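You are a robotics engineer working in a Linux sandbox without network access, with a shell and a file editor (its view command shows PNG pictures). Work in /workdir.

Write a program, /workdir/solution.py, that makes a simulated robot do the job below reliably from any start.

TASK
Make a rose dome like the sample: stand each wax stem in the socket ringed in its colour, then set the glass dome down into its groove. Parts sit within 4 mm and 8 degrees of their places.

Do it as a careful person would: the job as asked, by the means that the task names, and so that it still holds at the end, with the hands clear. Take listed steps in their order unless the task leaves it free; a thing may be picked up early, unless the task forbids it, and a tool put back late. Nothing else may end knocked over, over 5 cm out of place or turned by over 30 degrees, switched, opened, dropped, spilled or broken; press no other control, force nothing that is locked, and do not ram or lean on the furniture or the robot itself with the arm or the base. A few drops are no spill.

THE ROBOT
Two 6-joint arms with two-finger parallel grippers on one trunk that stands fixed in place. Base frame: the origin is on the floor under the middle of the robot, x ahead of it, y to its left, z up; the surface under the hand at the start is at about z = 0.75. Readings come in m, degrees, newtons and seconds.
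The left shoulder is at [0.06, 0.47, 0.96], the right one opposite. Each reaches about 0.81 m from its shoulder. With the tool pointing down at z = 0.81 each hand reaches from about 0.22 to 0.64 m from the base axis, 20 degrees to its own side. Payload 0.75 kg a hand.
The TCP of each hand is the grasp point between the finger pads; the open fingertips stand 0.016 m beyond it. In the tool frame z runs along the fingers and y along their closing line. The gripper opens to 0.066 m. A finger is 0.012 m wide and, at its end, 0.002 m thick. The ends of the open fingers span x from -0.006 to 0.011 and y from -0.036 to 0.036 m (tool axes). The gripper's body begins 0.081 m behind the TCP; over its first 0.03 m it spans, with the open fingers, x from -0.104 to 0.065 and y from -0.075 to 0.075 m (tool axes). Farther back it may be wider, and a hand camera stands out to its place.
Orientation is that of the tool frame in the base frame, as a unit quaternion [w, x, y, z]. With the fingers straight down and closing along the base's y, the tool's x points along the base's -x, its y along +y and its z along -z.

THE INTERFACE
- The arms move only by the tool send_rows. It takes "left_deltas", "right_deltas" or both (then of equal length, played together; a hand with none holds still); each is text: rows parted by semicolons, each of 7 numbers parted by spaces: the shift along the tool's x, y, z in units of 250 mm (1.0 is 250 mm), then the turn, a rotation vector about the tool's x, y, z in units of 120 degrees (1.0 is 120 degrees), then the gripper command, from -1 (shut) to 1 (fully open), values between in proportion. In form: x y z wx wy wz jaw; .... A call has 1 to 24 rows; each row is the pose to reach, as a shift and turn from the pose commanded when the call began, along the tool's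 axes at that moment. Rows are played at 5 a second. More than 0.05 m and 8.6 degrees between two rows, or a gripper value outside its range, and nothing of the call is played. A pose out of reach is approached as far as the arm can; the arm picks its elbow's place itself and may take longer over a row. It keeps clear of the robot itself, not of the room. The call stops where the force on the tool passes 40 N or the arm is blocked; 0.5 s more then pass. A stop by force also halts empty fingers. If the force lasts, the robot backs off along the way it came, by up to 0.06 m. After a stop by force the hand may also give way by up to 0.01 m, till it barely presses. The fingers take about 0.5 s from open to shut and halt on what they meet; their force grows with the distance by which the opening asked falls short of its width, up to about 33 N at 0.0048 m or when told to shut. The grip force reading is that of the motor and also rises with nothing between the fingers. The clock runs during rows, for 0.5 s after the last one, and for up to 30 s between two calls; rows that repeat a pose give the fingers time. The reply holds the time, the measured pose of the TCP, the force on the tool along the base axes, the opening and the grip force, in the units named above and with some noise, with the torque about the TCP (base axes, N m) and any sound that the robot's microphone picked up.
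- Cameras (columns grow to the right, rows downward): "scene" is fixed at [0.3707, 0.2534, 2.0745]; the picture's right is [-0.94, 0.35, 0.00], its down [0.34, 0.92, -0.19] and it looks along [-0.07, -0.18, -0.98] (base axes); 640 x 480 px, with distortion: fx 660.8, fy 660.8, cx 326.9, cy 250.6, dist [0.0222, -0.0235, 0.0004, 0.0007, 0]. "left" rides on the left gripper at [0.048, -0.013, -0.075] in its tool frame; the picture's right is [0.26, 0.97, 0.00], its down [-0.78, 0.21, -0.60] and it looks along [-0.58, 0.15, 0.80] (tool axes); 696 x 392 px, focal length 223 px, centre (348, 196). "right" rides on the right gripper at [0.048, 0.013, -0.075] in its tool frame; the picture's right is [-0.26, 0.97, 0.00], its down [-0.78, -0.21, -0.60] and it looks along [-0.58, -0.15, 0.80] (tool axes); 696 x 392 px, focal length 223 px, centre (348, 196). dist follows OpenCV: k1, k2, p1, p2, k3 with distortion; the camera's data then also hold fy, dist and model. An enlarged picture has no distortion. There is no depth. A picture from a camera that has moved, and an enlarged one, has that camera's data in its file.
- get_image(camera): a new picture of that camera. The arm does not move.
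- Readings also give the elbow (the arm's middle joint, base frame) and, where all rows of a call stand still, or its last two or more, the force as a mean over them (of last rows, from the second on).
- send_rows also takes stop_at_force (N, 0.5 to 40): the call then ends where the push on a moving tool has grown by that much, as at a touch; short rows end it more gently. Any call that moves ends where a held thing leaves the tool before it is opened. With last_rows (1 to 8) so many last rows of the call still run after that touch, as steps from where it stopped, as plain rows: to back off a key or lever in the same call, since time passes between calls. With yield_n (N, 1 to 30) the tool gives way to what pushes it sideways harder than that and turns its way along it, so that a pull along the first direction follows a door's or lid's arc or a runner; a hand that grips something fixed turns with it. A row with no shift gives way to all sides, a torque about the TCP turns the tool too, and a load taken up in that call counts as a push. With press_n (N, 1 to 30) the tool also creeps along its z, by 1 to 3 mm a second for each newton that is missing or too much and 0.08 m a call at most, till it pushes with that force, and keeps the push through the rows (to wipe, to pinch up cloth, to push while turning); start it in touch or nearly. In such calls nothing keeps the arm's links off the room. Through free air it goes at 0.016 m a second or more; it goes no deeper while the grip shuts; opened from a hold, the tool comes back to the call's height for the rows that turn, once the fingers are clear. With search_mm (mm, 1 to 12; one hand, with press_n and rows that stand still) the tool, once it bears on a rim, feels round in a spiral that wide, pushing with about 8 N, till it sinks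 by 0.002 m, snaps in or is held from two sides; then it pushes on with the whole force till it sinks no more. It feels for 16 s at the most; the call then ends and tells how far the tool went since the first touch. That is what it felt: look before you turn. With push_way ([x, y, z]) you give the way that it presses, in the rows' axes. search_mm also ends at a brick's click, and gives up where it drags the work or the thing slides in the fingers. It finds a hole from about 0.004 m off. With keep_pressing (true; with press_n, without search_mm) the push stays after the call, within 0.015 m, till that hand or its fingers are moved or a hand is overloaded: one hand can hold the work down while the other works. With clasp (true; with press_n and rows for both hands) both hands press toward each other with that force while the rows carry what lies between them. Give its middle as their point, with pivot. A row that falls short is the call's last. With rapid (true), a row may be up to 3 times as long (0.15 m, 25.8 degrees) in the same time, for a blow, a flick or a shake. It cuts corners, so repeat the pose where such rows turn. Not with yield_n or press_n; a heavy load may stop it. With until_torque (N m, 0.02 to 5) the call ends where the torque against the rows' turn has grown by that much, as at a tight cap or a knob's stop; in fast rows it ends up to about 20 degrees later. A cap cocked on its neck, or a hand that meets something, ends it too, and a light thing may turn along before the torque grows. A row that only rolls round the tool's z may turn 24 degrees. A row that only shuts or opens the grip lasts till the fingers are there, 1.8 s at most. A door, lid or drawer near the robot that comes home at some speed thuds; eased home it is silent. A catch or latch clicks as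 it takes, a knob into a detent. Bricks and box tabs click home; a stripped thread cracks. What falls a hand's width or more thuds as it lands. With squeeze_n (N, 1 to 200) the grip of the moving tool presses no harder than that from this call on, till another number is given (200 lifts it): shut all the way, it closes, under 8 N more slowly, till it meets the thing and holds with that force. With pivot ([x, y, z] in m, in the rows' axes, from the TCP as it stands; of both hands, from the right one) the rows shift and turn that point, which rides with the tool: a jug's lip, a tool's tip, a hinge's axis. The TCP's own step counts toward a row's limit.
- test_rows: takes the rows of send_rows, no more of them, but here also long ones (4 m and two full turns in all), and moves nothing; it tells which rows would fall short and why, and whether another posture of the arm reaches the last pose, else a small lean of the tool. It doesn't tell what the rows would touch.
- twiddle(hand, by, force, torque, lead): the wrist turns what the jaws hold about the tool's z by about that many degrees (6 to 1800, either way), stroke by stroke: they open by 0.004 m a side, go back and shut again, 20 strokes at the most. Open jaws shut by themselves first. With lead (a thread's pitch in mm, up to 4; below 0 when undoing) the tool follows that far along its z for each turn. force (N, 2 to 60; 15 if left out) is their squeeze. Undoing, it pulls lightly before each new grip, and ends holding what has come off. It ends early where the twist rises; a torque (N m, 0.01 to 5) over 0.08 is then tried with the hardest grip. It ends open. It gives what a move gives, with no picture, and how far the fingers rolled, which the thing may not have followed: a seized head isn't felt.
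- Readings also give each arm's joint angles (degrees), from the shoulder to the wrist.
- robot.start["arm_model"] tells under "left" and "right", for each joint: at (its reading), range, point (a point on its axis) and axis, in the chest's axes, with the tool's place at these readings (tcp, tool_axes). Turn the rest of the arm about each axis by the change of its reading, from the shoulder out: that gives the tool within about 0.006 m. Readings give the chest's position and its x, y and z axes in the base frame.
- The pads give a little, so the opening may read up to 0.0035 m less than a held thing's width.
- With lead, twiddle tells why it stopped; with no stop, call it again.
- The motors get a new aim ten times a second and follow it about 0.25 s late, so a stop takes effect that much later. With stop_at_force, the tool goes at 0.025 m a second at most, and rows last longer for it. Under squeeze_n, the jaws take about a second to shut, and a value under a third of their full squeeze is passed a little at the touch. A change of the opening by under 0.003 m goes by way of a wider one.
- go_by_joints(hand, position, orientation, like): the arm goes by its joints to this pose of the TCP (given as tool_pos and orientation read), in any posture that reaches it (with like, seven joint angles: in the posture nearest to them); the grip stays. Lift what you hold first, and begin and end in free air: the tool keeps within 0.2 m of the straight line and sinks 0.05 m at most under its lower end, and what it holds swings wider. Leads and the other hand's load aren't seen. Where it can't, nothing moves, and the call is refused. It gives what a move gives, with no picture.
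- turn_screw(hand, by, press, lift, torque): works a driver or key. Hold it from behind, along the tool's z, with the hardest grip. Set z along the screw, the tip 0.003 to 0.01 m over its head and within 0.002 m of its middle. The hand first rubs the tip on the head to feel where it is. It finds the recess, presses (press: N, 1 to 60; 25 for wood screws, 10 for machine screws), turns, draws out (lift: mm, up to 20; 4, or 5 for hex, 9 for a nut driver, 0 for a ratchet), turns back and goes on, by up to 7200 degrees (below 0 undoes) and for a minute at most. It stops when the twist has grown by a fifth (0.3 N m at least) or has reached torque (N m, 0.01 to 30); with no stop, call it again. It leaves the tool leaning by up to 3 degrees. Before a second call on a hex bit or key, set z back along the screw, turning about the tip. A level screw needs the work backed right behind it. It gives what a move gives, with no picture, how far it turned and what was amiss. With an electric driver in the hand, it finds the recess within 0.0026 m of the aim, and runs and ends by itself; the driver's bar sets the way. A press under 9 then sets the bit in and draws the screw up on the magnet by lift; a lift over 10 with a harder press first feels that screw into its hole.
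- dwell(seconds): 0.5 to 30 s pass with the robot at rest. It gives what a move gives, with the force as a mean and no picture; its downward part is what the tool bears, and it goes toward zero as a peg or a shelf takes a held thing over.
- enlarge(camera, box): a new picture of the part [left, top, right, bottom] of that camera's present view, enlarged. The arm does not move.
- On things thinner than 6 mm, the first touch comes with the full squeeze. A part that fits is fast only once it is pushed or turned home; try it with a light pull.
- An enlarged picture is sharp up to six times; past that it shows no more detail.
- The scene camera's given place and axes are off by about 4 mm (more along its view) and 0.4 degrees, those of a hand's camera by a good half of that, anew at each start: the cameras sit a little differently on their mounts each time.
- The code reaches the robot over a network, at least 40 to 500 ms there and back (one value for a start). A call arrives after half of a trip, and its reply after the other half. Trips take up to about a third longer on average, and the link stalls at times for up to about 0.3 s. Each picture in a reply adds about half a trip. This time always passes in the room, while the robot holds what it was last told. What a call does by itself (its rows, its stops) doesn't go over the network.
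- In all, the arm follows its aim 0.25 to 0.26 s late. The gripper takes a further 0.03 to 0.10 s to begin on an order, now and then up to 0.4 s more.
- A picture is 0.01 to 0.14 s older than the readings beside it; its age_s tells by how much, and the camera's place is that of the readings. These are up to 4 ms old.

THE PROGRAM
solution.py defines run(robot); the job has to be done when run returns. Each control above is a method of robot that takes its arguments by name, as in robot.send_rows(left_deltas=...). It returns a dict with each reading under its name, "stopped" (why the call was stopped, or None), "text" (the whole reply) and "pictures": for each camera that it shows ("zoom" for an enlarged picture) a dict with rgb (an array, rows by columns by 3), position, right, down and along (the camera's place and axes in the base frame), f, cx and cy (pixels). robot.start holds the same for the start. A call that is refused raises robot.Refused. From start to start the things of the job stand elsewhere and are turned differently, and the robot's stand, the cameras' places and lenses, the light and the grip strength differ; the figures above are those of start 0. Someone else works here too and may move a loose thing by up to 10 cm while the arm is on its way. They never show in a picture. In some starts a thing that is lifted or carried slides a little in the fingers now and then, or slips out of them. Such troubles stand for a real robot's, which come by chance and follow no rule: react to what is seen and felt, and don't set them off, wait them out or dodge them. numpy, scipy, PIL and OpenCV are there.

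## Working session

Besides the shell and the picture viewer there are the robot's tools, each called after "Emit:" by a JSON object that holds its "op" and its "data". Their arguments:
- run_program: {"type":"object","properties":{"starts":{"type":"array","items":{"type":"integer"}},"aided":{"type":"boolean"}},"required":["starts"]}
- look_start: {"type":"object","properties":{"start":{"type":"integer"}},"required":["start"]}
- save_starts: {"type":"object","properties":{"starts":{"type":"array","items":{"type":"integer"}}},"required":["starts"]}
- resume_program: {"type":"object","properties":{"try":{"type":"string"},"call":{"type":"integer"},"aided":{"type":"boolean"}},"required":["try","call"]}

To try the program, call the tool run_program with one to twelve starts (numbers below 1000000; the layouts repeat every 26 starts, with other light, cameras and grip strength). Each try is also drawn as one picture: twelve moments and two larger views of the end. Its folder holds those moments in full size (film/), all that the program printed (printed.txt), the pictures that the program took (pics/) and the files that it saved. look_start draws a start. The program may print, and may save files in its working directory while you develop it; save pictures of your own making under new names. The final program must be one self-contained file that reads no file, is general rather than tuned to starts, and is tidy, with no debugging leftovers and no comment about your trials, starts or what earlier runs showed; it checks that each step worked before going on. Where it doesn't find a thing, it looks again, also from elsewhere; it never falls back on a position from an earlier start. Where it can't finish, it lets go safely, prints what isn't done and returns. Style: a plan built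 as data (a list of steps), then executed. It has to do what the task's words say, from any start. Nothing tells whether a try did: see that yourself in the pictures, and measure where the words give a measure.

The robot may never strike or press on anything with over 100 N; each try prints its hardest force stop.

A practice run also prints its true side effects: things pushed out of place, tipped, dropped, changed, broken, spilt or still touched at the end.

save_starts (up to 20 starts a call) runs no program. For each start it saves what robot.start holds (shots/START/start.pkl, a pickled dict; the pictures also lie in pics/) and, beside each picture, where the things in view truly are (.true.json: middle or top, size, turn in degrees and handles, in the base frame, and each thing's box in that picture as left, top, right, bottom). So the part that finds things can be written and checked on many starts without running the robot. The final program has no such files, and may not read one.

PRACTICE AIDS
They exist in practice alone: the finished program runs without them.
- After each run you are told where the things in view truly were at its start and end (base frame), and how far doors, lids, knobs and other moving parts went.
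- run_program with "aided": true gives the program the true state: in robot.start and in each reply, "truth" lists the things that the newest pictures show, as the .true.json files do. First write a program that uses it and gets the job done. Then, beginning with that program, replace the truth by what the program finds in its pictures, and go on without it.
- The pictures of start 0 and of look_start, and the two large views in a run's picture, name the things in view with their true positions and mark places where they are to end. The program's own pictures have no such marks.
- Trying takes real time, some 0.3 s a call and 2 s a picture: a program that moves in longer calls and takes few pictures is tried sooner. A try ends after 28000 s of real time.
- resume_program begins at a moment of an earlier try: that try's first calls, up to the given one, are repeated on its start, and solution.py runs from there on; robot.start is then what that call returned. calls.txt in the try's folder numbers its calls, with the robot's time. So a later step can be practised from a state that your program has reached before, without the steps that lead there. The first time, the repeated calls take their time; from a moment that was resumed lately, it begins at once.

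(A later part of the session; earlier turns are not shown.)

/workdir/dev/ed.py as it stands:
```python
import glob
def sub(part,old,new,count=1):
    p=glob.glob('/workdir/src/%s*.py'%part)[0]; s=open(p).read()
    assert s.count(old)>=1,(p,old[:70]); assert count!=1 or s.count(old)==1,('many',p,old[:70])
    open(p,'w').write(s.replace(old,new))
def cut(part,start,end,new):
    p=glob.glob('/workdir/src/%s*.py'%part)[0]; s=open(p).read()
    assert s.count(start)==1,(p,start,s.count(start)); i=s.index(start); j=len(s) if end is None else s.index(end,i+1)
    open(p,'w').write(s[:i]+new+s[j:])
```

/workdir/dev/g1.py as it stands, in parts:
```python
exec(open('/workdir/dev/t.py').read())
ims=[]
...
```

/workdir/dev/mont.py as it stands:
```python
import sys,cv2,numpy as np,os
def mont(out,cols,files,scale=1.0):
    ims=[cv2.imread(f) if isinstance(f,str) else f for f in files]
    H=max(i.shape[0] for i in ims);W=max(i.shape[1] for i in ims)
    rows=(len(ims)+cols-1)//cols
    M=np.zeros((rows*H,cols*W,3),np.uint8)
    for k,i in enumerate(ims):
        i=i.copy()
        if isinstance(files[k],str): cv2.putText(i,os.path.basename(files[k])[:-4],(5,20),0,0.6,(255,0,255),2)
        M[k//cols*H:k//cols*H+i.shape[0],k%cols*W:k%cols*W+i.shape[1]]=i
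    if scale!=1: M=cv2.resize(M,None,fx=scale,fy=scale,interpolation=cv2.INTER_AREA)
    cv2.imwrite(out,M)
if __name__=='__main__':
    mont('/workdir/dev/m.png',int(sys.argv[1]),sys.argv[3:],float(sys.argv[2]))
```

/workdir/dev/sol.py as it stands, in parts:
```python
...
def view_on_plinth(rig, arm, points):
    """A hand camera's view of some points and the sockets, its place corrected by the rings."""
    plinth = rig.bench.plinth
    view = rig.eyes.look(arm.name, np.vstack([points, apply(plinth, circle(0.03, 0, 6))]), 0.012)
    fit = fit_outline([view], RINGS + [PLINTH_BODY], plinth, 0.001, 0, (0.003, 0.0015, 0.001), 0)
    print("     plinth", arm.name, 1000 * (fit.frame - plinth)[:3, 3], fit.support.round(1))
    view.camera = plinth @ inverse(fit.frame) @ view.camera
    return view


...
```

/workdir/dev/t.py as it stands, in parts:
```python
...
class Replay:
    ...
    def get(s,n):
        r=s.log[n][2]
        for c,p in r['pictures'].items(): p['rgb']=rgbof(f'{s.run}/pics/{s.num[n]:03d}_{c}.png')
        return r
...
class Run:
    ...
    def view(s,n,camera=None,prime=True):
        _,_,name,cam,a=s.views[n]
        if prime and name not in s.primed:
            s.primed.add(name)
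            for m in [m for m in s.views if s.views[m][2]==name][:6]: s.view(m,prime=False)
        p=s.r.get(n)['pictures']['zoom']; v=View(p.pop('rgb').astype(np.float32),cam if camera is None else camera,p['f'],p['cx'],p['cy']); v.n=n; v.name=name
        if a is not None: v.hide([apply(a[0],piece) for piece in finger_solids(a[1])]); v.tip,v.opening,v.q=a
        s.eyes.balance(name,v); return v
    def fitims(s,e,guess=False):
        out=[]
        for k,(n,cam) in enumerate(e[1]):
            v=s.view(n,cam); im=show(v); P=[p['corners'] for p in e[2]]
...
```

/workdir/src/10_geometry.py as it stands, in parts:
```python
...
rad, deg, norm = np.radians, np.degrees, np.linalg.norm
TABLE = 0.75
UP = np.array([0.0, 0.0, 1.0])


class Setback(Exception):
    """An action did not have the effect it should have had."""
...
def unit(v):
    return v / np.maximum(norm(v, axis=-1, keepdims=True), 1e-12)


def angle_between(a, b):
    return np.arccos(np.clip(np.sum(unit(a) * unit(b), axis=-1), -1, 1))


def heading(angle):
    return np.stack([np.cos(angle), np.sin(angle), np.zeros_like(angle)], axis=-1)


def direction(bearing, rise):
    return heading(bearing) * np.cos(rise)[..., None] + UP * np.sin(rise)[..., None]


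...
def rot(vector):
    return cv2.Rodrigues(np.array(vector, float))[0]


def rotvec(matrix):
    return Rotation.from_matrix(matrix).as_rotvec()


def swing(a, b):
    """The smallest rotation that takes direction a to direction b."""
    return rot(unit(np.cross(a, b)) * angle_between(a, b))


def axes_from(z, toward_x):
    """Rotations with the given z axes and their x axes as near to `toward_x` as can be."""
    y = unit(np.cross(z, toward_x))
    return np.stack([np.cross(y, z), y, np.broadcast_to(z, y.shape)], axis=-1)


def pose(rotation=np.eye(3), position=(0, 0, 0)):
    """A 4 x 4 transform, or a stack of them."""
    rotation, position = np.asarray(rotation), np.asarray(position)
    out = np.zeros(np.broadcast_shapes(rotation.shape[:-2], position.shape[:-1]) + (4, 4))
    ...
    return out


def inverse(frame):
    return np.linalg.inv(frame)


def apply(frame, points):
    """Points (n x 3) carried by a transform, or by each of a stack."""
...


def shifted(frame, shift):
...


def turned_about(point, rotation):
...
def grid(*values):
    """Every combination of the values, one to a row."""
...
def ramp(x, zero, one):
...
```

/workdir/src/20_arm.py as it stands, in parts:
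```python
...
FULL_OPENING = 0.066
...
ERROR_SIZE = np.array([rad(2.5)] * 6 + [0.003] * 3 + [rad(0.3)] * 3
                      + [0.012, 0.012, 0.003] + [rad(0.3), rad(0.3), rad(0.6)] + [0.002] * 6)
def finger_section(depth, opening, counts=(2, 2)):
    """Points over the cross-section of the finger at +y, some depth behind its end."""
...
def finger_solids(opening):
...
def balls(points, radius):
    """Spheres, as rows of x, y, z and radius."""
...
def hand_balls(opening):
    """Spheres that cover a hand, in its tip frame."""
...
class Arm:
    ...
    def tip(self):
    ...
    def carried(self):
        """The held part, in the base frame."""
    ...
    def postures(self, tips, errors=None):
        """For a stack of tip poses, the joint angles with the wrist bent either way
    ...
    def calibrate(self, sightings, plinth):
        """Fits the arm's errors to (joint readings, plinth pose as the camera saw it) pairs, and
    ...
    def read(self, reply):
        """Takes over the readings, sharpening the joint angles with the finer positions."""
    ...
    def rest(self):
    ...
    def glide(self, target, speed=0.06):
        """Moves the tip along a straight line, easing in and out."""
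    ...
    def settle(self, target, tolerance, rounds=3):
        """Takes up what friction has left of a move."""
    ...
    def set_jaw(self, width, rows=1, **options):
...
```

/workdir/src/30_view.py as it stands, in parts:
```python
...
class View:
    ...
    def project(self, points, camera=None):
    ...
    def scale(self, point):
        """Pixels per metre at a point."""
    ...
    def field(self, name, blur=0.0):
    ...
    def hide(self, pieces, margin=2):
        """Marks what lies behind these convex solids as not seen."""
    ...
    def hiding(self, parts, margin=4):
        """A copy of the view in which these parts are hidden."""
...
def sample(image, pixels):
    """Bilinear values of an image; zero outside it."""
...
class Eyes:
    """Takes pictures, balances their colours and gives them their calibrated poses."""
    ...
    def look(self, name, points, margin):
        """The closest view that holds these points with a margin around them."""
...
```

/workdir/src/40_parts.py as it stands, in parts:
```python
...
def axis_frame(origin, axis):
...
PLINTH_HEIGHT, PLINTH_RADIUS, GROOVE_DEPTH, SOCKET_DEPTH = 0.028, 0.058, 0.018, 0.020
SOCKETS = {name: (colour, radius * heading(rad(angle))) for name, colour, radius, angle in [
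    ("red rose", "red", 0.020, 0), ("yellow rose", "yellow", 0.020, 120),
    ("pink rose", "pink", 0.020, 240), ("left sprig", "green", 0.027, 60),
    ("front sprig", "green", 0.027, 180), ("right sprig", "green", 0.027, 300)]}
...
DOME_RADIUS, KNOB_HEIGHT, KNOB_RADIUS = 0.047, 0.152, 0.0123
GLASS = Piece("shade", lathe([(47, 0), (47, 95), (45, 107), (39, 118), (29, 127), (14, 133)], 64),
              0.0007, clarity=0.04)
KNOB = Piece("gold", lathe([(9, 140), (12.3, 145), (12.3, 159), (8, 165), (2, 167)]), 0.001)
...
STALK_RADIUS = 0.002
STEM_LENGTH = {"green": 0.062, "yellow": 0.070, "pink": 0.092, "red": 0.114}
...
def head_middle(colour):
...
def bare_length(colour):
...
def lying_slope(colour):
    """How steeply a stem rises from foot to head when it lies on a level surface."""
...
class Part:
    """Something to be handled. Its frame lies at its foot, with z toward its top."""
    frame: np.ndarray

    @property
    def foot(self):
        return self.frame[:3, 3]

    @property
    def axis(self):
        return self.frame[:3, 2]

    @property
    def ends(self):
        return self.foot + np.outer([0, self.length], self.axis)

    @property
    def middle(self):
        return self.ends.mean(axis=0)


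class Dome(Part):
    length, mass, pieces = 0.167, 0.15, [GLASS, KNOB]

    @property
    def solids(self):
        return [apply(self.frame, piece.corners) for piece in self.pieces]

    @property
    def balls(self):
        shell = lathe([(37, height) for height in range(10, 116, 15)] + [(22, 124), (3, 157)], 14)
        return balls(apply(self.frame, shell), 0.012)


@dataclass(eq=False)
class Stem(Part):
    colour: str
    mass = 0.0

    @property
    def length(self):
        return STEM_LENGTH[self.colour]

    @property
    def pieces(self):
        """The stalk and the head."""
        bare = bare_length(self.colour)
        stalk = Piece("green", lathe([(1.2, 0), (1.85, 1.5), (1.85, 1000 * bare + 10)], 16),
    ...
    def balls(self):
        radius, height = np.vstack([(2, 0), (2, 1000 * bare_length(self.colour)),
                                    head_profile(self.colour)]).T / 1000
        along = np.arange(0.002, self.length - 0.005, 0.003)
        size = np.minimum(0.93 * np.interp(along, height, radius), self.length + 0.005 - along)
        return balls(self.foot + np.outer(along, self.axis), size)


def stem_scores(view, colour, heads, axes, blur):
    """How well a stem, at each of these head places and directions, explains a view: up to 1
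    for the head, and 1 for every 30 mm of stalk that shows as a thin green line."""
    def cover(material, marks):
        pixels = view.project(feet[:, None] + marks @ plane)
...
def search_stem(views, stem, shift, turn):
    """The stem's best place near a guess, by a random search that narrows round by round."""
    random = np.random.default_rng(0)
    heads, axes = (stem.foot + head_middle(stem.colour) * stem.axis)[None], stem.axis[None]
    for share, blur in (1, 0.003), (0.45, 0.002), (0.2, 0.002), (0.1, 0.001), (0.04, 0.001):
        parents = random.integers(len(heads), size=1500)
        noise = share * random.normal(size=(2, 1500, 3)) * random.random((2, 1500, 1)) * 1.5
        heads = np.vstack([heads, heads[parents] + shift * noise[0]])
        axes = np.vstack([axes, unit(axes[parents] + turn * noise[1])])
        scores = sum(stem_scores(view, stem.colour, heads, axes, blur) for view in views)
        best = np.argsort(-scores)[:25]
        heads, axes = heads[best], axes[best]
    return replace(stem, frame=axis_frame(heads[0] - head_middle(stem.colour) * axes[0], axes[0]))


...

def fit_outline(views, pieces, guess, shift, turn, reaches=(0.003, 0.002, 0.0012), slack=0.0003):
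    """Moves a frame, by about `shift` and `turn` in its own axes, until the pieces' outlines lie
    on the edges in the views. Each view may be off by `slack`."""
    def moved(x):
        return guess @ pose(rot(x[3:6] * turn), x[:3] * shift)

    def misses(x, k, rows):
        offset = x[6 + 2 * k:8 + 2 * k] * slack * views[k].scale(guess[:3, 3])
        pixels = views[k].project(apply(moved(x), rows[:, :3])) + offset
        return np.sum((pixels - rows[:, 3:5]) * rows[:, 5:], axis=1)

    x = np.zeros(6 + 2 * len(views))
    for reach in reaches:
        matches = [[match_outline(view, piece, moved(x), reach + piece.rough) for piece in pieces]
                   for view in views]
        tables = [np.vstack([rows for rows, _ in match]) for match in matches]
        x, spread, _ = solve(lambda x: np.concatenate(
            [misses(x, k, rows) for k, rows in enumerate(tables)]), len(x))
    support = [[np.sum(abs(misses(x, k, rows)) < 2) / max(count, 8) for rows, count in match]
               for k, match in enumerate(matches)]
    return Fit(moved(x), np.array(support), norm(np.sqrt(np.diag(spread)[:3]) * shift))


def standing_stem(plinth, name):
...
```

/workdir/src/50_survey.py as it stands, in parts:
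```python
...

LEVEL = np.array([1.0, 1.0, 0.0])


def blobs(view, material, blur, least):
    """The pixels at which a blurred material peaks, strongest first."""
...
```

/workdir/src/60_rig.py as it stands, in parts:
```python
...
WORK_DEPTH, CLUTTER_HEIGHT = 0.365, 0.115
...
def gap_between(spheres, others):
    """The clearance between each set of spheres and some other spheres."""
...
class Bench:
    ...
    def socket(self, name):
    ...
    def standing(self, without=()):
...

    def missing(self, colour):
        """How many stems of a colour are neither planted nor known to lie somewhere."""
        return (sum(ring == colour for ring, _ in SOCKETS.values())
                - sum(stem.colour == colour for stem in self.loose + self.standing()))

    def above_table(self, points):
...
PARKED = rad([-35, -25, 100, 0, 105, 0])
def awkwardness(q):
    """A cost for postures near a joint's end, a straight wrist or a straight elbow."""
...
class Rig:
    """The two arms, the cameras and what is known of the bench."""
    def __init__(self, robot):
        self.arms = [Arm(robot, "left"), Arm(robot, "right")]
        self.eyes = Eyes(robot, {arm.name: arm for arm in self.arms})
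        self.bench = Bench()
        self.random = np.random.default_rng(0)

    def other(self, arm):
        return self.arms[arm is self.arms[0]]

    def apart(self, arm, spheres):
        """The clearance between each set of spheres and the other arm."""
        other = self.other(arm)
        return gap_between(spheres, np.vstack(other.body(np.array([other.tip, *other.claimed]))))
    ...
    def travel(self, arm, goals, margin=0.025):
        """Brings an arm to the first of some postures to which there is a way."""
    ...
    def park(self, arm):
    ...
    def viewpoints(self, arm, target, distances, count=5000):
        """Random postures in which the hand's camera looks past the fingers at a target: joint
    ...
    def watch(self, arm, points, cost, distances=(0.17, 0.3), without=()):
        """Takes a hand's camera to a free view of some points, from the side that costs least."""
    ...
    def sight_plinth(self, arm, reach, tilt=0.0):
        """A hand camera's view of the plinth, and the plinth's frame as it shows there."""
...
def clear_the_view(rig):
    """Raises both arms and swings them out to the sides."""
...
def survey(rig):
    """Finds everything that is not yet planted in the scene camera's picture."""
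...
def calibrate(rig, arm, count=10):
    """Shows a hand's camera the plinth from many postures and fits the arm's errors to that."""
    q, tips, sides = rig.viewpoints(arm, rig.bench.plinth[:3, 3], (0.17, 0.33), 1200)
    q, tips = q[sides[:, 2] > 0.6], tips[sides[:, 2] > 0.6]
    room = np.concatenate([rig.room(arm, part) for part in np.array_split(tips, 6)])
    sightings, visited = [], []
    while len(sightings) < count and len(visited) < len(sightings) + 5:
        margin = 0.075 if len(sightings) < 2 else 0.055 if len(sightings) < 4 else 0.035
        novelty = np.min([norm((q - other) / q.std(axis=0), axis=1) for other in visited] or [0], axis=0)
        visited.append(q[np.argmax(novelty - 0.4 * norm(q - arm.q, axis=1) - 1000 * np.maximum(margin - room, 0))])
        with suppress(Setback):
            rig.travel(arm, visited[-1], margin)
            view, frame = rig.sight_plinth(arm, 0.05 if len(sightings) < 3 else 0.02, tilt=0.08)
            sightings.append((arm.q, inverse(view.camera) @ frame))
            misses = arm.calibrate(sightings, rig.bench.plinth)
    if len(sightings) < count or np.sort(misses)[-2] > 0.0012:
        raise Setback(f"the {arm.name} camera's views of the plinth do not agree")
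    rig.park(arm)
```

```bash
cd /workdir && python3 - <<'E'
exec(open('/workdir/dev/ed.py').read())
sub('60','''        raise Setback(f"the {arm.name} camera's views of the plinth do not agree")
    rig.park(arm)
''','''        raise Setback(f"the {arm.name} camera's views of the plinth do not agree")
    rig.park(arm)
    survey(rig)
    if rig.bench.plinth is not plinth:
        raise Setback("the plinth has been moved")
''')
sub('60','''    q, tips, sides = rig.viewpoints(arm, rig.bench.plinth[:3, 3], (0.17, 0.33), 1200)
''','''    plinth = rig.bench.plinth
    arm.errors = np.zeros(len(ERROR_SIZE))
    q, tips, sides = rig.viewpoints(arm, plinth[:3, 3], (0.17, 0.33), 1200)
''')
sub('60','arm.calibrate(sightings, rig.bench.plinth)','arm.calibrate(sightings, plinth)')
sub('40','''        heads = np.vstack([heads, heads[parents] + shift * noise[0]])
        axes = np.vstack([axes, unit(axes[parents] + turn * noise[1])])
''','''        heads = np.vstack([heads, heads[parents] + (shift * noise[0]) @ stem.frame[:3, :3].T])
        turns = (turn * noise[1]) @ stem.frame[:3, :3].T
        axes = np.vstack([axes, unit(axes[parents] + np.cross(turns, axes[parents]))])
''')
sub('40','return replace(stem, frame=axis_frame(heads[0] - head_middle(stem.colour) * axes[0], axes[0]))',
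 'return pose(axes_from(axes[0], stem.frame[:3, 0]), heads[0] - head_middle(stem.colour) * axes[0])')
sub('40',"""The stem's best place near a guess""","""The stem's best frame near a guess""")
sub('40','''def fit_outline(views, pieces, guess, shift, turn, reaches=(0.003, 0.002, 0.0012), slack=0.0003):
    """Moves a frame, by about `shift` and `turn` in its own axes, until the pieces' outlines lie
    on the edges in the views. Each view may be off by `slack`."""
    def moved(x):
        return guess @ pose(rot(x[3:6] * turn), x[:3] * shift)
''','''def fit_outline(views, pieces, guess, shift, turn, reaches=(0.003, 0.002, 0.0012), slack=0.0003, pivot=0.0):
    """Moves a frame, by about `shift` and `turn` in its own axes, until the pieces' outlines lie
    on the edges in the views. It turns about the height `pivot`; each view may be off by `slack`."""
    def moved(x):
        return guess @ shifted(turned_about(pivot * UP, rot(x[3:6] * turn)), x[:3] * shift)
''')
sub('50','LEVEL = np.array([1.0, 1.0, 0.0])\n\n\n','')
sub('10','UP = np.array([0.0, 0.0, 1.0])\n','UP = np.array([0.0, 0.0, 1.0])\nLEVEL = np.array([1.0, 1.0, 0.0])\n')
sub('40','''        return balls(apply(self.frame, shell), 0.012)
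''','''        return balls(apply(self.frame, shell), 0.012)

    def measure(self, views, shift, turn):
        """The fit of this part in some views, within about `shift` and `turn` of where it is."""
        knob = self.foot + KNOB_HEIGHT * self.axis
        moves = (grid(*[np.linspace(-2, 2, 25)] * 3) * shift) @ self.frame[:3, :3].T
        scores = sum(sample(view.field("gold", round(0.006 * view.scale(knob))), view.project(knob + moves))
                     for view in views)
        rough = shifted(self.frame, moves[np.argmax(scores - 4 * norm(moves, axis=1))])
        return fit_outline(views, self.pieces, rough, np.minimum(shift, 0.003), turn * LEVEL,
                           (0.008, 0.005, 0.003, 0.0015), pivot=KNOB_HEIGHT)
''')
sub('40','''        return balls(self.foot + np.outer(along, self.axis), size)
''','''        return balls(self.foot + np.outer(along, self.axis), size)

    def measure(self, views, shift, turn):
        """The fit of this part in some views, within about `shift` and `turn` of where it is."""
        return fit_outline(views, self.pieces, search_stem(views, self, shift, turn), np.minimum(shift, 0.002),
                           np.minimum(turn, 0.04) * LEVEL, (0.002, 0.001), pivot=self.length / 2)
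''')
E
cat > src/70_grips.py <<'E'


# ---------------------------------------------------------------- choosing grips

APPROACH, STAGING, HOVER = 0.04, 0.06, 0.01
PLANTING_LEANS = rad([48, 54, 60, 66, 72])
CARRYING_LEANS = rad([40, 55, 70, 85, 100, 115, 130, -55, -70, -85, -100, -115, -130])
RELOCATION_COST, HOPELESS = 2.0, 10.0


@dataclass
class Reach:
    """A tip pose, what it costs, and the posture from which the hand moves in to it."""
    cost: float
    tip: np.ndarray
    posture: np.ndarray


@dataclass
class Grip(Reach):
    """A way to take a part; `direct` if the part can go to its place without a new grip."""
    arm: Arm
    part: Part
    opening: float
    direct: bool = True

    @property
    def held(self):
        return in_hand(self.tip, self.part)


def in_hand(tip, part):
    """A part in the frame of a tip, with its y axis along the fingers' closing line."""
    axes = axes_from(part.axis, np.cross(tip[:3, 1], part.axis))
    if axes[:, 0] @ tip[:3, 2] > 0:
        axes = axes * [-1, -1, 1]
    return replace(part, frame=inverse(tip) @ pose(axes, part.foot))


def backed_off(tips, distance):
    return shifted(tips, -distance * tips[..., :3, 2])


def release_opening(stem):
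    """A sprig drops with its leaves between the fingers; a rose only needs its stalk freed."""
    return 0.034 if stem.colour == "green" else 0.013


def cheapest(options):
    return min((option for option in options if option and option.cost < HOPELESS),
               key=lambda option: option.cost, default=None)


def reach_costs(rig, arm, stations, without, wanted=0.008):
    """For (stack of tip poses, opening) stations passed one after another: what each pass costs
    in awkwardness and lack of room, and the posture in which it begins."""
    q = np.stack([arm.postures(tips) for tips, _ in stations])
    costs = awkwardness(q).max(axis=0) + HOPELESS * np.any(abs(np.diff(q, axis=0)) > rad(50), axis=(0, 3))
    ways, costs = costs.argmin(axis=1), costs.min(axis=1)
    room = np.where(costs < HOPELESS, np.inf, -np.inf)
    for tips, opening in stations[::-1]:
        for rows in np.array_split(np.nonzero(room > -0.004)[0], len(costs) // 300 + 1):
            body = arm.body(tips[rows], opening)
            floor = np.min(rig.bench.above_table(body) - body[..., 3], axis=1)
            room[rows] = np.where(floor < -0.0005, -np.inf,
                                  np.minimum(room[rows], rig.bench.room(body, without, table=False)))
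    costs += np.where(room > -0.004, ramp(room, wanted, 0) ** 2 + 4 * ramp(room, 0.001, -0.004), np.inf)
    return costs, q[0, np.arange(len(ways)), ways]


def stalk_grips(frames, leans, places, rolls):
    """Tip poses that touch stalks at `places` from the foot. The hand comes from the stalks' x
    side, turned by `rolls`; its fingers make the angles `leans` with the way to the foot, which
    is on the camera's side where the angle is positive."""
    fingers = -direction(np.asarray(rolls), np.pi / 2 - np.abs(leans))
    return frames @ pose(axes_from(fingers, np.multiply.outer(-np.sign(leans), UP)), np.multiply.outer(places, UP))


def taking_options(rig, arm, stem, leans):
    """The cheapest grip on a stem for each lean and place on its stalk."""
    places = np.linspace(0.016, bare_length(stem.colour) - 0.004, 7)
    lean, place, roll = grid(leans, places, rad([0, -10, 10, -20, 20, -32, 32, -45, 45])).T
    head, shut = stem.balls[stem.balls[:, 3] > 0.003], hand_balls(2 * STALK_RADIUS)
    best = {}
    for opening, price in (0.022, 0), (0.015, 0.15), (0.010, 0.5):
        tips = stalk_grips(pose(axes_from(stem.axis, UP), stem.foot), lean, place, roll)
        ends = apply(tips, np.vstack([solid[:4] for solid in finger_solids(opening)]))
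        bite = np.minimum(rig.bench.above_table(ends).min(axis=1) / np.maximum(-tips[:, 2, 2], 0.1), 0.005)
        tips = backed_off(tips, -bite[:, None])
        crowding = gap_between(balls(apply(tips, shut[:, :3]), shut[:, 3]), head)
        costs, q = reach_costs(rig, arm, [(station, opening) for station in (
            backed_off(tips, APPROACH), shifted(tips, APPROACH * UP), tips)], [stem])
        costs += (price + roll ** 2 + 2 * ramp(bite, 0.0045, 0.001) ** 2 + ramp(crowding, 0.002, -0.002) ** 2
                  + np.where((bite < 0.001) | (crowding < -0.002), np.inf, rig.scatter(len(costs))))
        for k in sorted(np.nonzero(costs < HOPELESS)[0], key=costs.__getitem__):
            best[lean[k], place[k]] = cheapest([best.get((lean[k], place[k])),
                                                Grip(costs[k], tips[k], q[k], arm, stem, opening)])
    return list(best.values())


def sinking_depth(held):
    """How deep a held stem can be put into its socket before the fingers come near the plinth."""
    ends = apply(inverse(held.frame), finger_section(0, 0))
    return min(SOCKET_DEPTH - 0.002, ends[:, 2].min() - 0.0015)


def planting(rig, arm, held, name, without=()):
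    """The best way to bring a held stem to a socket."""
    bench, depth, opening = rig.bench, sinking_depth(held), release_opening(held)
    frames = pose(axes_from(UP, heading(rad(np.arange(0, 360, 8.0)))), bench.socket(name) - depth * UP)
    tips = frames @ inverse(held.frame)
    entry = [backed_off(shifted(tips, (depth + HOVER) * UP), share * STAGING) for share in (1, 0.5, 0.25, 0)]
    costs, q = reach_costs(rig, arm, [(station, 2 * STALK_RADIUS) for station in entry]
                           + [(backed_off(tips, 0.02), opening), (tips, opening)], [*without, "plinth"], 0.005)
    passing = np.min([bench.room(balls(apply(station, held.balls[:, :3]), held.balls[:, 3]), without)
                      for station in entry], axis=0)
    gripped_at = inverse(held.frame)[2, 3]
    costs += (4 * ramp(passing, 0.003, -0.006) + ramp(depth, 0.016, 0.006) ** 2 + 8 * max(gripped_at - 0.035, 0)
              + HOPELESS * (depth < 0.006) + rig.scatter(len(costs)))
    k = np.argmin(costs)
    return Reach(costs[k], tips[k], q[k])


def handy_holds(colour):
    """Stems in the hand as they are usually held."""
    top = bare_length(colour) - 0.008
    holds = [(66, top)] + ([] if colour == "green" else [(54, 0.026), (54, top - 0.008)])
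    return [Stem(inverse(backed_off(stalk_grips(pose(), rad(lean), place, 0.0), -0.003)), colour)
            for lean, place in holds]


def planting_cost(rig, arm, name, without):
    """What it costs an arm to serve a socket with a stem held as it likes."""
    return min(HOPELESS, *(planting(rig, arm, held, name, without).cost for held in handy_holds(SOCKETS[name][0])))


def planting_order(rig):
    """The sockets in an order that leaves room for the hands, found by taking the bouquet apart."""
    def trouble(name, others):
        rig.bench.planted = others
        costs = [planting_cost(rig, arm, name, rig.bench.loose) for arm in rig.arms]
        return 2 * min(costs) + min(max(costs), 3)

    order, left = [], set(SOCKETS)
    alone = {name: trouble(name, set()) for name in SOCKETS}
    while left:
        order.insert(0, min(sorted(left), key=lambda name: trouble(name, left - {name}) - alone[name]
                            - 5 * STEM_LENGTH[SOCKETS[name][0]]))
        left.remove(order[0])
    return order


def resting_places(rig, stem, name):
    """Frames of free places to lay a stem, and what it would cost to plant it from each."""
    bench = rig.bench
    x, y, bearing = grid(bench.edge + np.arange(0.08, WORK_DEPTH - 0.05, 0.025),
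                         np.arange(-0.45, 0.5, 0.035), rad(np.arange(0, 360, 24))).T
    axes = direction(bearing, np.full(len(x), lying_slope(stem.colour)))
    feet = np.stack([x, y, np.full(len(x), TABLE + 0.002)], axis=1) - axes * LEVEL * stem.length / 2
    lines = np.linspace(feet, feet + stem.length * axes, 5, axis=1)
    room = np.minimum(bench.room(balls(lines, 0), [stem], table=False), lines[..., 0].min(axis=1) - bench.edge - 0.02)
    frames, room = pose(axes_from(axes, UP), feet)[room > 0.025], room[room > 0.025]
    tips = stalk_grips(frames, rad(60), 0.024, 0.0)
    costs = np.min([reach_costs(rig, arm, [(tips, 0.022)], [stem], 0.02)[0] + planting_cost(rig, arm, name, [stem])
                    for arm in rig.arms], axis=0)
    costs += 0.5 * ramp(room, 0.06, 0.02) + norm(frames[:, :3, 3] - stem.foot, axis=1)
    best = np.argsort(costs)[:600:3]
    return frames[best], costs[best]


def laying(rig, arm, held, places, without=()):
    """The best way to lay a held stem in one of some resting places."""
    tips = places[0] @ inverse(held.frame)
    tips = shifted(tips, max(TABLE + 0.001 - apply(tips, finger_section(0, 0.02))[..., 2].min(), 0) * UP)
    costs, q = reach_costs(rig, arm, [(station, 0.02) for station in (
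        shifted(tips, APPROACH * UP), backed_off(tips, APPROACH), tips)], without, 0.015)
    k = np.argmin(costs + places[1])
    return Reach(0.5 * costs[k] + places[1][k], tips[k], q[k])


def best_grip(options, leaving, most=40):
    """The grip that costs least for taking and leaving together, or None."""
    best = None
    for grip in sorted(options, key=lambda grip: grip.cost)[:most]:
        if best is None or grip.cost < best.cost:
            best = cheapest([best, replace(grip, cost=grip.cost + leaving(grip).cost)])
    return best


def planting_grip(rig, stem, name):
    """The best grip for standing a stem in a socket straight from where it lies, or None."""
    return cheapest(best_grip(taking_options(rig, arm, stem, PLANTING_LEANS),
                              lambda grip: planting(rig, grip.arm, grip.held, name, [stem])) for arm in rig.arms)


def carrying_grip(rig, stem, name):
    """The best grip for laying a stem down where it is easy to take for a socket, or None."""
    places = resting_places(rig, stem, name)
    grip = cheapest(best_grip(taking_options(rig, arm, stem, CARRYING_LEANS),
                              lambda grip: laying(rig, grip.arm, grip.held, places, [stem]), 12) for arm in rig.arms)
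    return grip and replace(grip, cost=min(grip.cost + RELOCATION_COST, HOPELESS - 1), direct=False)


def stem_grip(rig, stems, name):
    """The best grip on any of some stems for a socket, direct or not, or None."""
    grip = cheapest(planting_grip(rig, stem, name) for stem in stems)
    if grip and grip.cost < RELOCATION_COST + 1:
        return grip
    return cheapest([grip, *(carrying_grip(rig, stem, name) for stem in stems)])


DOME_LIFT = PLINTH_HEIGHT - SOCKET_DEPTH + max(STEM_LENGTH.values()) + 0.018


def dome_grip(rig, dome):
    """The best grip on the dome's knob and the tip pose in which it then hangs over the plinth."""
    tilt, bearing, turn = grid(rad([-1, -15, -25, -35, -45, -55, -65, 15, 30, 45, 60]),
                               rad(np.arange(0, 360, 15)), rad([0, -20, 20, -45, 45])).T

    def tips(foot, share):
        frames = pose(axes_from(UP, heading(bearing + share * turn)), foot)
        return backed_off(stalk_grips(frames, tilt, np.full(len(tilt), KNOB_HEIGHT), 0 * tilt), -0.011)

    seat = rig.bench.plinth[:3, 3] - GROOVE_DEPTH * UP
    lifted, over = (foot * LEVEL + (TABLE + DOME_LIFT) * UP for foot in (dome.foot, seat))
    take, hang = tips(dome.foot, 0), tips(over, 1)
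    stations = [backed_off(take, STAGING), take, *(tips(lifted + share * (over - lifted), share)
                                                   for share in (0, 0.5, 1)), tips(seat, 1)]
    options = []
    for arm in rig.arms:
        costs, q = reach_costs(rig, arm, [(station, FULL_OPENING) for station in stations], [dome], 0.03)
        costs += 0.5 * (abs(tilt) - 0.4) ** 2 + 0.5 * (tilt > 0) + 0.3 * abs(turn) + rig.scatter(len(costs))
        k = np.argmin(costs)
        options.append((Grip(costs[k], take[k], q[k], arm, dome, FULL_OPENING), hang[k]))
    grip, hang = min(options, key=lambda option: option[0].cost)
    if grip.cost > HOPELESS:
        raise Setback("neither hand can carry the dome to the plinth")
    return grip, hang
E
cat > src/80_stems.py <<'E'


# ---------------------------------------------------------------- handling parts

def locate(rig, arm, part, neighbours=()):
    """Looks at a loose part from two sides and puts its record, and its neighbours', right."""
    lying = isinstance(part, Stem)
    along = part.axis * lying
    points = part.ends + 0.005 * UP
    views, origins = {thing: [] for thing in (part, *neighbours)}, []

    def cost(sides):
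        return (2 * abs(angle_between(sides, UP) - rad(35 if lying else 45)) + 2 * abs(sides @ along)
                + sum(5 * ramp(angle_between(sides, origin - part.middle), rad(55), 0) for origin in origins))

    for _ in range(2):
        rig.watch(arm, points, cost, (0.17, 0.3) if lying else (0.23, 0.34), [part])
        for thing in views:
            views[thing].append(rig.eyes.look(arm.name, np.vstack(thing.solids), 0.03))
        origins.append(views[part][-1].origin)
    for thing in views:
        fit = thing.measure(views[thing], 0.014, 0.35 if lying else 0.01)
        if fit.support[:, 0].min() > 0.35 and fit.support[:, 1].max() > 0.35:
            thing.frame = fit.frame
        elif thing is part:
            raise Setback(f"the {part.name} is not where it was seen")


def check_grip(arm):
    if abs(arm.opening - arm.held.gauge) > arm.held.gauge / 4 + 0.0013:
        raise Setback(f"the {arm.held.name} is not properly in the fingers")


def pick(rig, grip, lift):
    """Takes a part, after a last look at it, and lifts it."""
    arm, part, bench = grip.arm, grip.part, rig.bench
    rig.park(rig.other(arm))
    arm.set_jaw(grip.opening)
    rig.travel(arm, grip.posture)
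    view = rig.eyes.look(arm.name, np.vstack(part.solids), 0.015)
    if fit_outline([view], part.pieces, part.frame, 0.001, 0.01 * LEVEL).support.max() < 0.45:
        raise Setback(f"the {part.name} has been moved")
    arm.glide(backed_off(grip.tip, 0.008), 0.05)
    arm.glide(backed_off(grip.tip, -0.0005), 0.02)
    arm.settle(grip.tip, 0.002)
    if norm((arm.tip - grip.tip)[:3, 3]) > 0.005:
        raise Setback(f"the fingers did not get to the {part.name}")
    miss = (inverse(arm.tip) @ grip.tip)[:3, 3] * [1, 0, 1]
    arm.set_jaw(part.gauge + 0.003, 4)
    arm.set_jaw(0.0)
    bench.remove(part)
    arm.held = replace(part, frame=shifted(grip.held.frame, miss))
    check_grip(arm)
    arm.glide(shifted(grip.tip, lift * UP))
    check_grip(arm)


def let_go(arm, opening):
    """Opens the fingers and draws them back along their length."""
    arm.set_jaw(opening, 2)
    arm.held = None
    arm.rest()
    arm.glide(backed_off(arm.tip, STAGING), 0.04)


def lay_down(rig, arm, name):
    """Lays the held stem where it is easy to take for a socket."""
    reach = laying(rig, arm, arm.held, resting_places(rig, arm.carried, name))
    if not np.isfinite(reach.cost):
        raise Setback(f"there is no room to lay the {arm.held.name} down")
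    rig.travel(arm, reach.posture)
    arm.glide(reach.tip, 0.03)
    check_grip(arm)
    rig.bench.loose.append(arm.carried)
    let_go(arm, 0.02)


def views_at_plinth(rig, arm, part, reach=0.006):
    """Views of a part from both hands, their places set right by the plinth that they also see.
    The plinth's record is renewed from the other hand's view."""
    bench, views = rig.bench, []
    for eye in rig.other(arm), arm:
        try:
            frame = rig.sight_plinth(eye, 0.005 if eye is arm else reach)[1]
        except Setback:
            if eye is not arm:
                raise
            frame = bench.plinth
        if eye is not arm:
            bench.plinth = pose(frame[:3, :3], frame[:3, 3] * LEVEL + (TABLE + PLINTH_HEIGHT) * UP)
        view = rig.eyes.look(eye.name, np.vstack(part.solids), 0.006 + reach / 3)
        view.camera = shifted(view.camera, (bench.plinth - frame)[:3, 3])
        views.append(view.hiding(bench.standing()))
    return views


def sight_held(rig, arm, shift, turn, reach=0.006):
    """Measures how the part in a hand lies relative to the plinth."""
    arm.rest()
    check_grip(arm)
    views = views_at_plinth(rig, arm, arm.carried, reach)
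    fit = arm.carried.measure(views, np.array([shift, 0.0015, shift]), np.array([0.03, turn, 0]))
    if fit.support[0, 0] < 0.3:
        raise Setback(f"the {arm.held.name} is not to be seen in the fingers")
    arm.held = in_hand(arm.tip, replace(arm.held, frame=fit.frame))


def upright_over(arm, place):
    """The tip pose that stands the held part on a place, turned as little as need be."""
    part = arm.carried
    return shifted(turned_about(part.foot, swing(part.axis, UP)) @ arm.tip, place - part.foot)


def bring_observer(rig, arm, tips, points, distances):
    """Takes the other hand's camera to a side view of points to which an arm is about to come."""
    own_side = unit((tips[-1] @ arm.eye)[:3, 3] - points.mean(axis=0))
    arm.claimed = tips
    try:
        rig.watch(rig.other(arm), points, lambda sides: 2 * (sides @ own_side) ** 2 + 2 * abs(sides[:, 2] - 0.5)
                  + 0.7 * (1 - abs(sides @ tips[-1][:3, 1])), distances)
    finally:
        arm.claimed = []


def height_above_seat(views, stem):
    """How far above its seat a stem stands, or None if the views do not show it in its socket."""
    fit = stem.measure(views, np.array([0.0015, 0.0015, 0.006]), 0.03)
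    found = replace(stem, frame=fit.frame)
    offset = found.middle - stem.middle
    if fit.support[:, 1].max() > 0.4 and norm(offset * LEVEL) < 0.005 and angle_between(found.axis, UP) < rad(7):
        return offset[2]
    return None


def insert(rig, arm, name):
    """Stands the held stem in a socket."""
    bench = rig.bench
    reach = planting(rig, arm, arm.held, name)
    if reach.cost > HOPELESS:
        raise Setback(f"the {arm.held.name} cannot be planted as it is held")
    rig.travel(arm, reach.posture)
    bring_observer(rig, arm, [reach.tip, upright_over(arm, bench.socket(name) + HOVER * UP)],
                   bench.socket(name) + np.outer([0.01, 0.016, arm.held.length - SOCKET_DEPTH], UP), (0.17, 0.33))
    sight_held(rig, arm, 0.006, 0.2, reach=0.03)
    for _ in range(3):
        depth = sinking_depth(arm.held)
        hover, home = (upright_over(arm, bench.socket(name) + height * UP) for height in (HOVER, -depth))
        if depth < 0.005 or bench.room(arm.body(np.array([hover, home]), arm.opening)).min() < -0.005:
            raise Setback(f"the {arm.held.name} has shifted in the fingers")
        arm.glide(hover, 0.04)
        sight_held(rig, arm, 0.003, 0.08)
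        near = upright_over(arm, bench.socket(name) + 0.003 * UP)
        arm.glide(near, 0.02)
        arm.settle(near, 0.0009)
        arm.glide(shifted(near, -(0.003 + depth) * UP), 0.012)
        if arm.carried.foot[2] < bench.socket(name)[2] - max(depth - 0.005, 0.004):
            break
        arm.glide(hover, 0.03)
    else:
        raise Setback(f"the {arm.held.name} does not go into its socket")
    let_go(arm, release_opening(arm.held))
    arm.set_jaw(FULL_OPENING)
    views = views_at_plinth(rig, arm, standing_stem(bench.plinth, name), 0.015)
    height = height_above_seat(views, standing_stem(bench.plinth, name))
    if height is None:
        raise Setback(f"the {name} does not stand in its socket")
    bench.planted.add(name)


def lies_on(upper, lower):
    """Whether lifting one stem would lift another."""
    raised = lower.balls + np.outer(np.arange(0, 0.03, 0.003), [0, 0, 1, 0])[:, None]
    gaps = gap_between(raised, upper.balls)
    return gaps.min() < min(gaps[0], 0) - 0.001


def next_grip(rig, name):
    """Locates a stem for a socket and gives the grip on it, or on a stem that is in its way."""
    bench = rig.bench
    stems = [stem for stem in bench.loose if stem.colour == SOCKETS[name][0]]
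    if not stems:
        raise Setback(f"no stem for the {name} is to be seen")
    grip = stem_grip(rig, stems, name)
    stem = grip.part if grip else stems[rig.random.integers(len(stems))]
    arm = grip.arm if grip else min(rig.arms, key=lambda arm: norm(arm.shoulder - stem.middle))
    near = [other for other in bench.loose if other is not stem and gap_between(stem.balls, other.balls) < 0.03]
    rig.park(rig.other(arm))
    locate(rig, arm, stem, near)
    above = [other for other in near if lies_on(other, stem)]
    grip = None if above else stem_grip(rig, [stem], name)
    grip = grip or cheapest(carrying_grip(rig, other, bench.free_socket(other.colour)) for other in above or near)
    if grip is None:
        raise Setback(f"neither hand can get at the {stem.name}")
    return grip


def plant(rig, name):
    """Fetches a stem for a socket, by way of a handier place if need be, and stands it there."""
    for _ in range(4):
        grip = next_grip(rig, name)
        pick(rig, grip, APPROACH)
        if grip.direct:
            return insert(rig, grip.arm, name)
        lay_down(rig, grip.arm, name if grip.part.colour == SOCKETS[name][0] else rig.bench.free_socket(grip.part.colour))
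        grip.arm.set_jaw(FULL_OPENING)
    raise Setback(f"no grip brings a stem to the {name}")


def cover(rig):
    """Sets the dome down into its groove."""
    bench = rig.bench
    if bench.dome is None:
        raise Setback("the dome is not to be seen")
    arm = dome_grip(rig, bench.dome)[0].arm
    rig.park(rig.other(arm))
    locate(rig, arm, bench.dome)
    grip, hang = dome_grip(rig, bench.dome)
    arm = grip.arm
    pick(rig, grip, DOME_LIFT)
    arm.glide(hang, 0.08)
    high = DOME_LIFT - PLINTH_HEIGHT
    bring_observer(rig, arm, [shifted(hang, -high * UP)], bench.plinth[:3, 3] + np.outer([0.1, 0.11], UP), (0.24, 0.36))
    sight_held(rig, arm, 0.003, 0.06, reach=0.03)
    for height in high - 0.006, 0.06, 0.004:
        target = upright_over(arm, bench.plinth[:3, 3] + height * UP)
        arm.glide(target, 0.03)
        arm.settle(target, 0.0012)
        sight_held(rig, arm, 0.002, 0.03)
    arm.glide(upright_over(arm, bench.plinth[:3, 3] - (GROOVE_DEPTH + 0.003) * UP), 0.015)
    print('   dome at', 1000 * (arm.carried.foot - bench.plinth[:3, 3]))
    let_go(arm, FULL_OPENING)
E
cat > src/90_plan.py <<'E'


# ---------------------------------------------------------------- the plan

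def recover(rig):
    raise SystemError


def run(robot):
    rig = Rig(robot)
    clear_the_view(rig)
    survey(rig)
    for arm in rig.arms:
        calibrate(rig, arm)
    for name in planting_order(rig):
        plant(rig, name)
    cover(rig)
    for arm in rig.arms:
        rig.park(arm)
E
python3 - <<'E'
exec(open('/workdir/dev/ed.py').read())
sub('40','''    length, mass, pieces = 0.167, 0.15, [GLASS, KNOB]
''','''    name, length, mass, gauge, pieces = "dome", 0.167, 0.15, 0.023, [GLASS, KNOB]
''')
sub('40','''    mass = 0.0

''','''    mass, gauge = 0.0, 0.003

    @property
    def name(self):
        return self.colour + " stem"

''')
sub('40','''Its frame lies at its foot, with z toward its top."""''','''Its frame lies at its foot, with z toward its top; its `gauge` is
    what the fingers' opening reads when they hold it."""''')
sub('60','''    def missing(self''','''    def free_socket(self, colour):
        return next(name for name in SOCKETS if SOCKETS[name][0] == colour and name not in self.planted)

    def remove(self, part):
        self.loose = [stem for stem in self.loose if stem is not part]
        self.dome = None if part is self.dome else self.dome

    def missing(self''')
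sub('60','''        self.random = np.random.default_rng(0)

''','''        self.random = np.random.default_rng(0)
        self.setbacks = 0

    def scatter(self, count):
        """Random costs that make a repeated step choose differently."""
        return 0.25 * self.setbacks * self.random.random(count)

''')
E
cat > dev/hook.py <<'E'


# ---- dev hook
import pickle as _pk, time as _tm, traceback as _tb, copy as _cp
np.set_printoptions(precision=1, suppress=True, linewidth=250)
LOG=[]; NOTES=[]
class _Spy:
    def __init__(s,robot):
        s._r=robot; s.Refused=robot.Refused; s.start=robot.start; s.n=0; s.truth=robot.start.get('truth'); s.t=0; s.last=None
        LOG.append(('start',{},s._strip(robot.start)))
    def _strip(s,r):
        r=dict(r); r['pictures']={c:{k:v for k,v in p.items() if k!='rgb'} for c,p in r.get('pictures',{}).items()}; return r
    def __getattr__(s,name):
        def call(**kw):
            try: r=getattr(s._r,name)(**kw)
            except s.Refused as e:
                LOG.append((name,kw,'refused: '+str(e))); _say('REFUSED',name,e); raise
            s.n+=1; s.t=r.get('t',s.t); s.last=r
            if r.get('truth'): s.truth=r['truth']
            for k in r:
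                if 'sound' in k or 'hear' in k or 'short' in k: _say('SOUND',k,r[k])
            if r.get('stopped'): _say('STOPPED',r['stopped'])
            LOG.append((name,kw,s._strip(r))); return r
        return call
_TRACE=open('trace.txt','w')
def _say(*a): print('[%d %.0f]'%(SPY.n,SPY.t),*[str(x).replace('\n','') for x in a],file=_TRACE,flush=True)
_crop=Eyes.crop
def _crop2(self,name,box):
    v=_crop(self,name,box); v.n=SPY.n
    NOTES.append(('view',SPY.n,name,v.camera.copy(),{k:(a.tip,a.opening,a.q) for k,a in self.arms.items()})); return v
Eyes.crop=_crop2
_fit=fit_outline
def fit_outline(views,pieces,guess,*a,**k):
    f=_fit(views,pieces,guess,*a,**k)
    if all(hasattr(v,'n') for v in views): NOTES.append(('fit',[(v.n,v.camera.copy()) for v in views],[vars(p) for p in pieces],guess,f.frame,f.support,a,k))
    return f
def checkpoint(rig,tag=''):
    b=rig.bench; d=dict(vars(b)); d['loose']=[(s.frame,s.colour) for s in b.loose]; d['samples']=[s.frame for s in b.samples]; d['dome']=b.dome and b.dome.frame
    NOTES.append(('check',SPY.n,_cp.deepcopy(dict(bench=d,arms=[{k:(v if k!='held' else v and vars(v)) for k,v in vars(a).items() if k!='robot'} for a in rig.arms],eyes={k:v for k,v in vars(rig.eyes).items() if k not in('robot','arms')},rig={k:v for k,v in vars(rig).items() if k not in('arms','eyes','bench')})),tag))
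def _hold(h):
    h=h.frame; a=h[:3,2]; lean=deg(np.arctan2(-a[0],-a[2])); s=-h[0,3]/(a[0] or 1e-9)
    return 'lean %.0f place %.1f bite %.1f y %.1f'%(lean,1000*s,-1000*(h[2,3]+s*a[2]),1000*(h[1,3]+s*a[1]))
def describe(g):
    if g is None: return 'none'
    return '%s %s %s cost %.2f open %.0f %s roll %.0f q %s'%(g.part.name,'direct' if g.direct else 'CARRY',g.arm.name,g.cost,1000*g.opening,_hold(g.held),deg(np.arcsin(g.tip[2,1])),deg(g.posture).round().astype(int))
def _wrap(owner,name,before=None,after=None):
    g=globals(); f=g.get(name) if owner is None else getattr(owner,name,None)
    if f is None: return
    def w(*a,**k):
        if before: before(*a,**k)
        r=f(*a,**k)
        if after: after(r,*a,**k)
        return r
    w.__name__=name
    if owner is None: g[name]=w
    else: setattr(owner,name,w)
def _near(rig,arm):
    p=arm.carried; c=[rig.bench.socket(n) for n in SOCKETS] if isinstance(p,Stem) else [rig.bench.plinth[:3,3]]
    return 'foot %s tilt %s'%(1000*min((p.foot-x for x in c),key=norm),deg(p.axis[:2]))
def _mk(tag): return lambda rig,*a,**k:(checkpoint(rig,tag),_say(tag.upper(),*[x for x in a if isinstance(x,str)]))
for _n in 'plant','cover','recover','inspect','search','press_home','lay_down','set_down': _wrap(None,_n,_mk(_n))
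def _keep(r,rig,*a):
    global RIG; RIG=rig
_wrap(Rig,'__init__',None,_keep)
_wrap(Setback,'__init__',lambda e,*a:_say('  setback:',*a))
_wrap(None,'survey',None,lambda r,rig:_say('survey',1000*rig.bench.plinth[:2,3],'dome',rig.bench.dome and 1000*rig.bench.dome.foot[:2],[(s.colour[0],*(1000*s.middle[:2]).astype(int).tolist()) for s in rig.bench.loose]))
_wrap(Arm,'calibrate',None,lambda r,arm,s,p:len(s)>=10 and _say('cal',arm.name,1000*r))
_wrap(None,'planting_order',None,lambda r,rig:_say('order',r))
_wrap(None,'pick',lambda rig,g,*a:(checkpoint(rig,'pick'),_say(' pick',describe(g))),lambda r,rig,g,*a:_say('  held',_hold(g.arm.held),g.arm.opening))
for _c in Stem,Dome: _wrap(_c,'measure',None,lambda f,p,v,*a:_say('   measure',p.name,'d',1000*(f.frame[:3,3]-p.foot),'%.1f'%deg(angle_between(f.frame[:3,2],p.axis)),'z %.1f'%(1000*(f.frame[2,3]-TABLE)),f.support.ravel()))
_wrap(Rig,'sight_plinth',None,lambda r,rig,arm,reach,tilt=0:tilt or _say('    plinth',arm.name,1000*(r[1]-rig.bench.plinth)[:3,3],'%.1f'%deg(rotvec(r[1][:3,:3]@rig.bench.plinth[:3,:3].T)[2]),NOTES[-1][5][0]))
_wrap(None,'sight_held',None,lambda r,rig,arm,*a,**k:_say('  sighted',_hold(arm.held),_near(rig,arm)))
for _n in 'glide','settle': _wrap(Arm,_n,None,lambda r,arm,t,*a,_n=_n,**k:_say('     ',_n,1000*(arm.tip-t)[:3,3],_near(RIG,arm) if arm.held and norm((arm.carried.foot-RIG.bench.plinth[:3,3])[:2])<.035 else ''))
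_wrap(None,'height_above_seat',None,lambda r,v,s,*a:_say('  seat',s.name,r if r is None else '%.1f'%(1000*r)))
_run=run
def run(robot):
    global SPY
    SPY=_Spy(robot); t=_tm.time(); c=_tm.process_time()
    try: _run(SPY)
    except Exception: _say(_tb.format_exc().replace('\n',' | ')); print(_tb.format_exc()[-300:])
    finally:
        _pk.dump((LOG,NOTES),open('log.pkl','wb')); print('real %.0f s, cpu %.0f s'%(_tm.time()-t,_tm.process_time()-c))
E
python3 - <<'E'
s=open('/workdir/dev/t.py').read()
s=s.replace("""        if a is not None: v.hide([apply(a[0],piece) for piece in finger_solids(a[1])]); v.tip,v.opening,v.q=a
""","""        if a is not None:
            if not isinstance(a,dict): a={name:a}
            for b in a.values(): v.hide([apply(b[0],piece) for piece in finger_solids(b[1])])
            if name in a: v.tip,v.opening,v.q=a[name]
""")
s+='''
def restore(rig,d):
    b=rig.bench; vars(b).update(d['bench']); b.loose=[Stem(*x) for x in b.loose]; b.samples=[Dome(f) for f in b.samples]; b.dome=None if b.dome is None else Dome(b.dome)
    for a,x in zip(rig.arms,d['arms']):
        vars(a).update(x); h=x['held']; a.held=h and (Stem(**h) if 'colour' in h else Dome(**h))
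    vars(rig.eyes).update(d['eyes']); vars(rig).update(d['rig'])
def rigat(run,n):
    r=Replay(run if run.startswith('runs') else 'runs/'+run); rig=Rig(r); e=[e for e in r.notes if e[0]=='check' and e[1]<=n][-1]; restore(rig,e[2]); r.n=e[1]; return rig
_h=open('/workdir/dev/hook.py').read(); exec(_h[_h.index('def _hold'):_h.index('def _wrap')])
'''
open('/workdir/dev/t.py','w').write(s)
E
cat > dev/fake.py <<'E'
exec(open('/workdir/dev/t.py').read())
import time
def fakerig(run,n0=None):
    r=Replay(run); r.n=[i for i,e in enumerate(r.log) if e[0]=='enlarge'][0]-1
    rig=Rig(r)
    for a in rig.arms: a.q=PARKED.copy()
    survey(rig)
    return rig
if __name__=='__main__':
  for run in sys.argv[1:]:
    rig=fakerig('runs/'+run); b=rig.bench; t=time.time(); order=planting_order(rig); print(run,order,'%.1fs'%(time.time()-t))
    for name in order:
        t=time.time(); g=stem_grip(rig,[s for s in b.loose if s.colour==SOCKETS[name][0]],name); print('  ',name,[round(float(planting_cost(rig,a,name,b.loose)),1) for a in rig.arms],describe(g),'%.1fs'%(time.time()-t))
        b.remove(g.part if g else [s for s in b.loose if s.colour==SOCKETS[name][0]][0]); b.planted.add(name)
E
python3 dev/fake.py 006_start0 006_start2 006_start11
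```

```text
006_start0 ['right sprig', 'red rose', 'left sprig', 'yellow rose', 'pink rose', 'front sprig'] 4.1s
   right sprig [0.3, 0.3] green stem direct left cost 1.01 open 22 lean 66 place 16.0 bite 4.0 y -0.0 roll 0 q [ 59  35  90  -7  67 -27] 5.3s
   red rose [0.0, 0.2] red stem direct left cost 0.12 open 22 lean 72 place 47.5 bite 4.8 y 0.0 roll -10 q [ 50  21 116 -15  53 -85] 0.6s
   left sprig [0.3, 0.3] green stem direct left cost 1.23 open 15 lean 66 place 16.0 bite 4.0 y -0.0 roll 0 q [  60   39   83   -4   46 -166] 4.0s
   yellow rose [0.0, 0.0] yellow stem direct right cost 0.09 open 22 lean 66 place 25.5 bite 4.1 y -0.0 roll 10 q [  56   25  109  -20   37 -154] 1.1s
   pink rose [0.1, 0.0] pink stem direct left cost 0.08 open 22 lean 66 place 43.3 bite 5.0 y -0.0 roll 0 q [  29   36   89   -7   41 -158] 1.4s
   front sprig [0.5, 0.5] green stem direct right cost 1.28 open 22 lean 66 place 16.0 bite 4.0 y 0.0 roll 0 q [ 56  34  91   8  43 152] 2.3sTraceback (most recent call last):
  File "/workdir/dev/fake.py", line 11, in <module>
    rig=fakerig('runs/'+run); b=rig.bench; t=time.time(); order=planting_order(rig); print(run,order,'%.1fs'%(time.time()-t))
  File "/workdir/dev/fake.py", line 4, in fakerig
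    r=Replay(run); r.n=[i for i,e in enumerate(r.log) if e[0]=='enlarge'][0]-1
                       ~~~~~~~~~~~~~~~~~~~~~~~~~~~~~~~~~~~~~~~~~~~~~~~~~~^^^
IndexError: list index out of range
```

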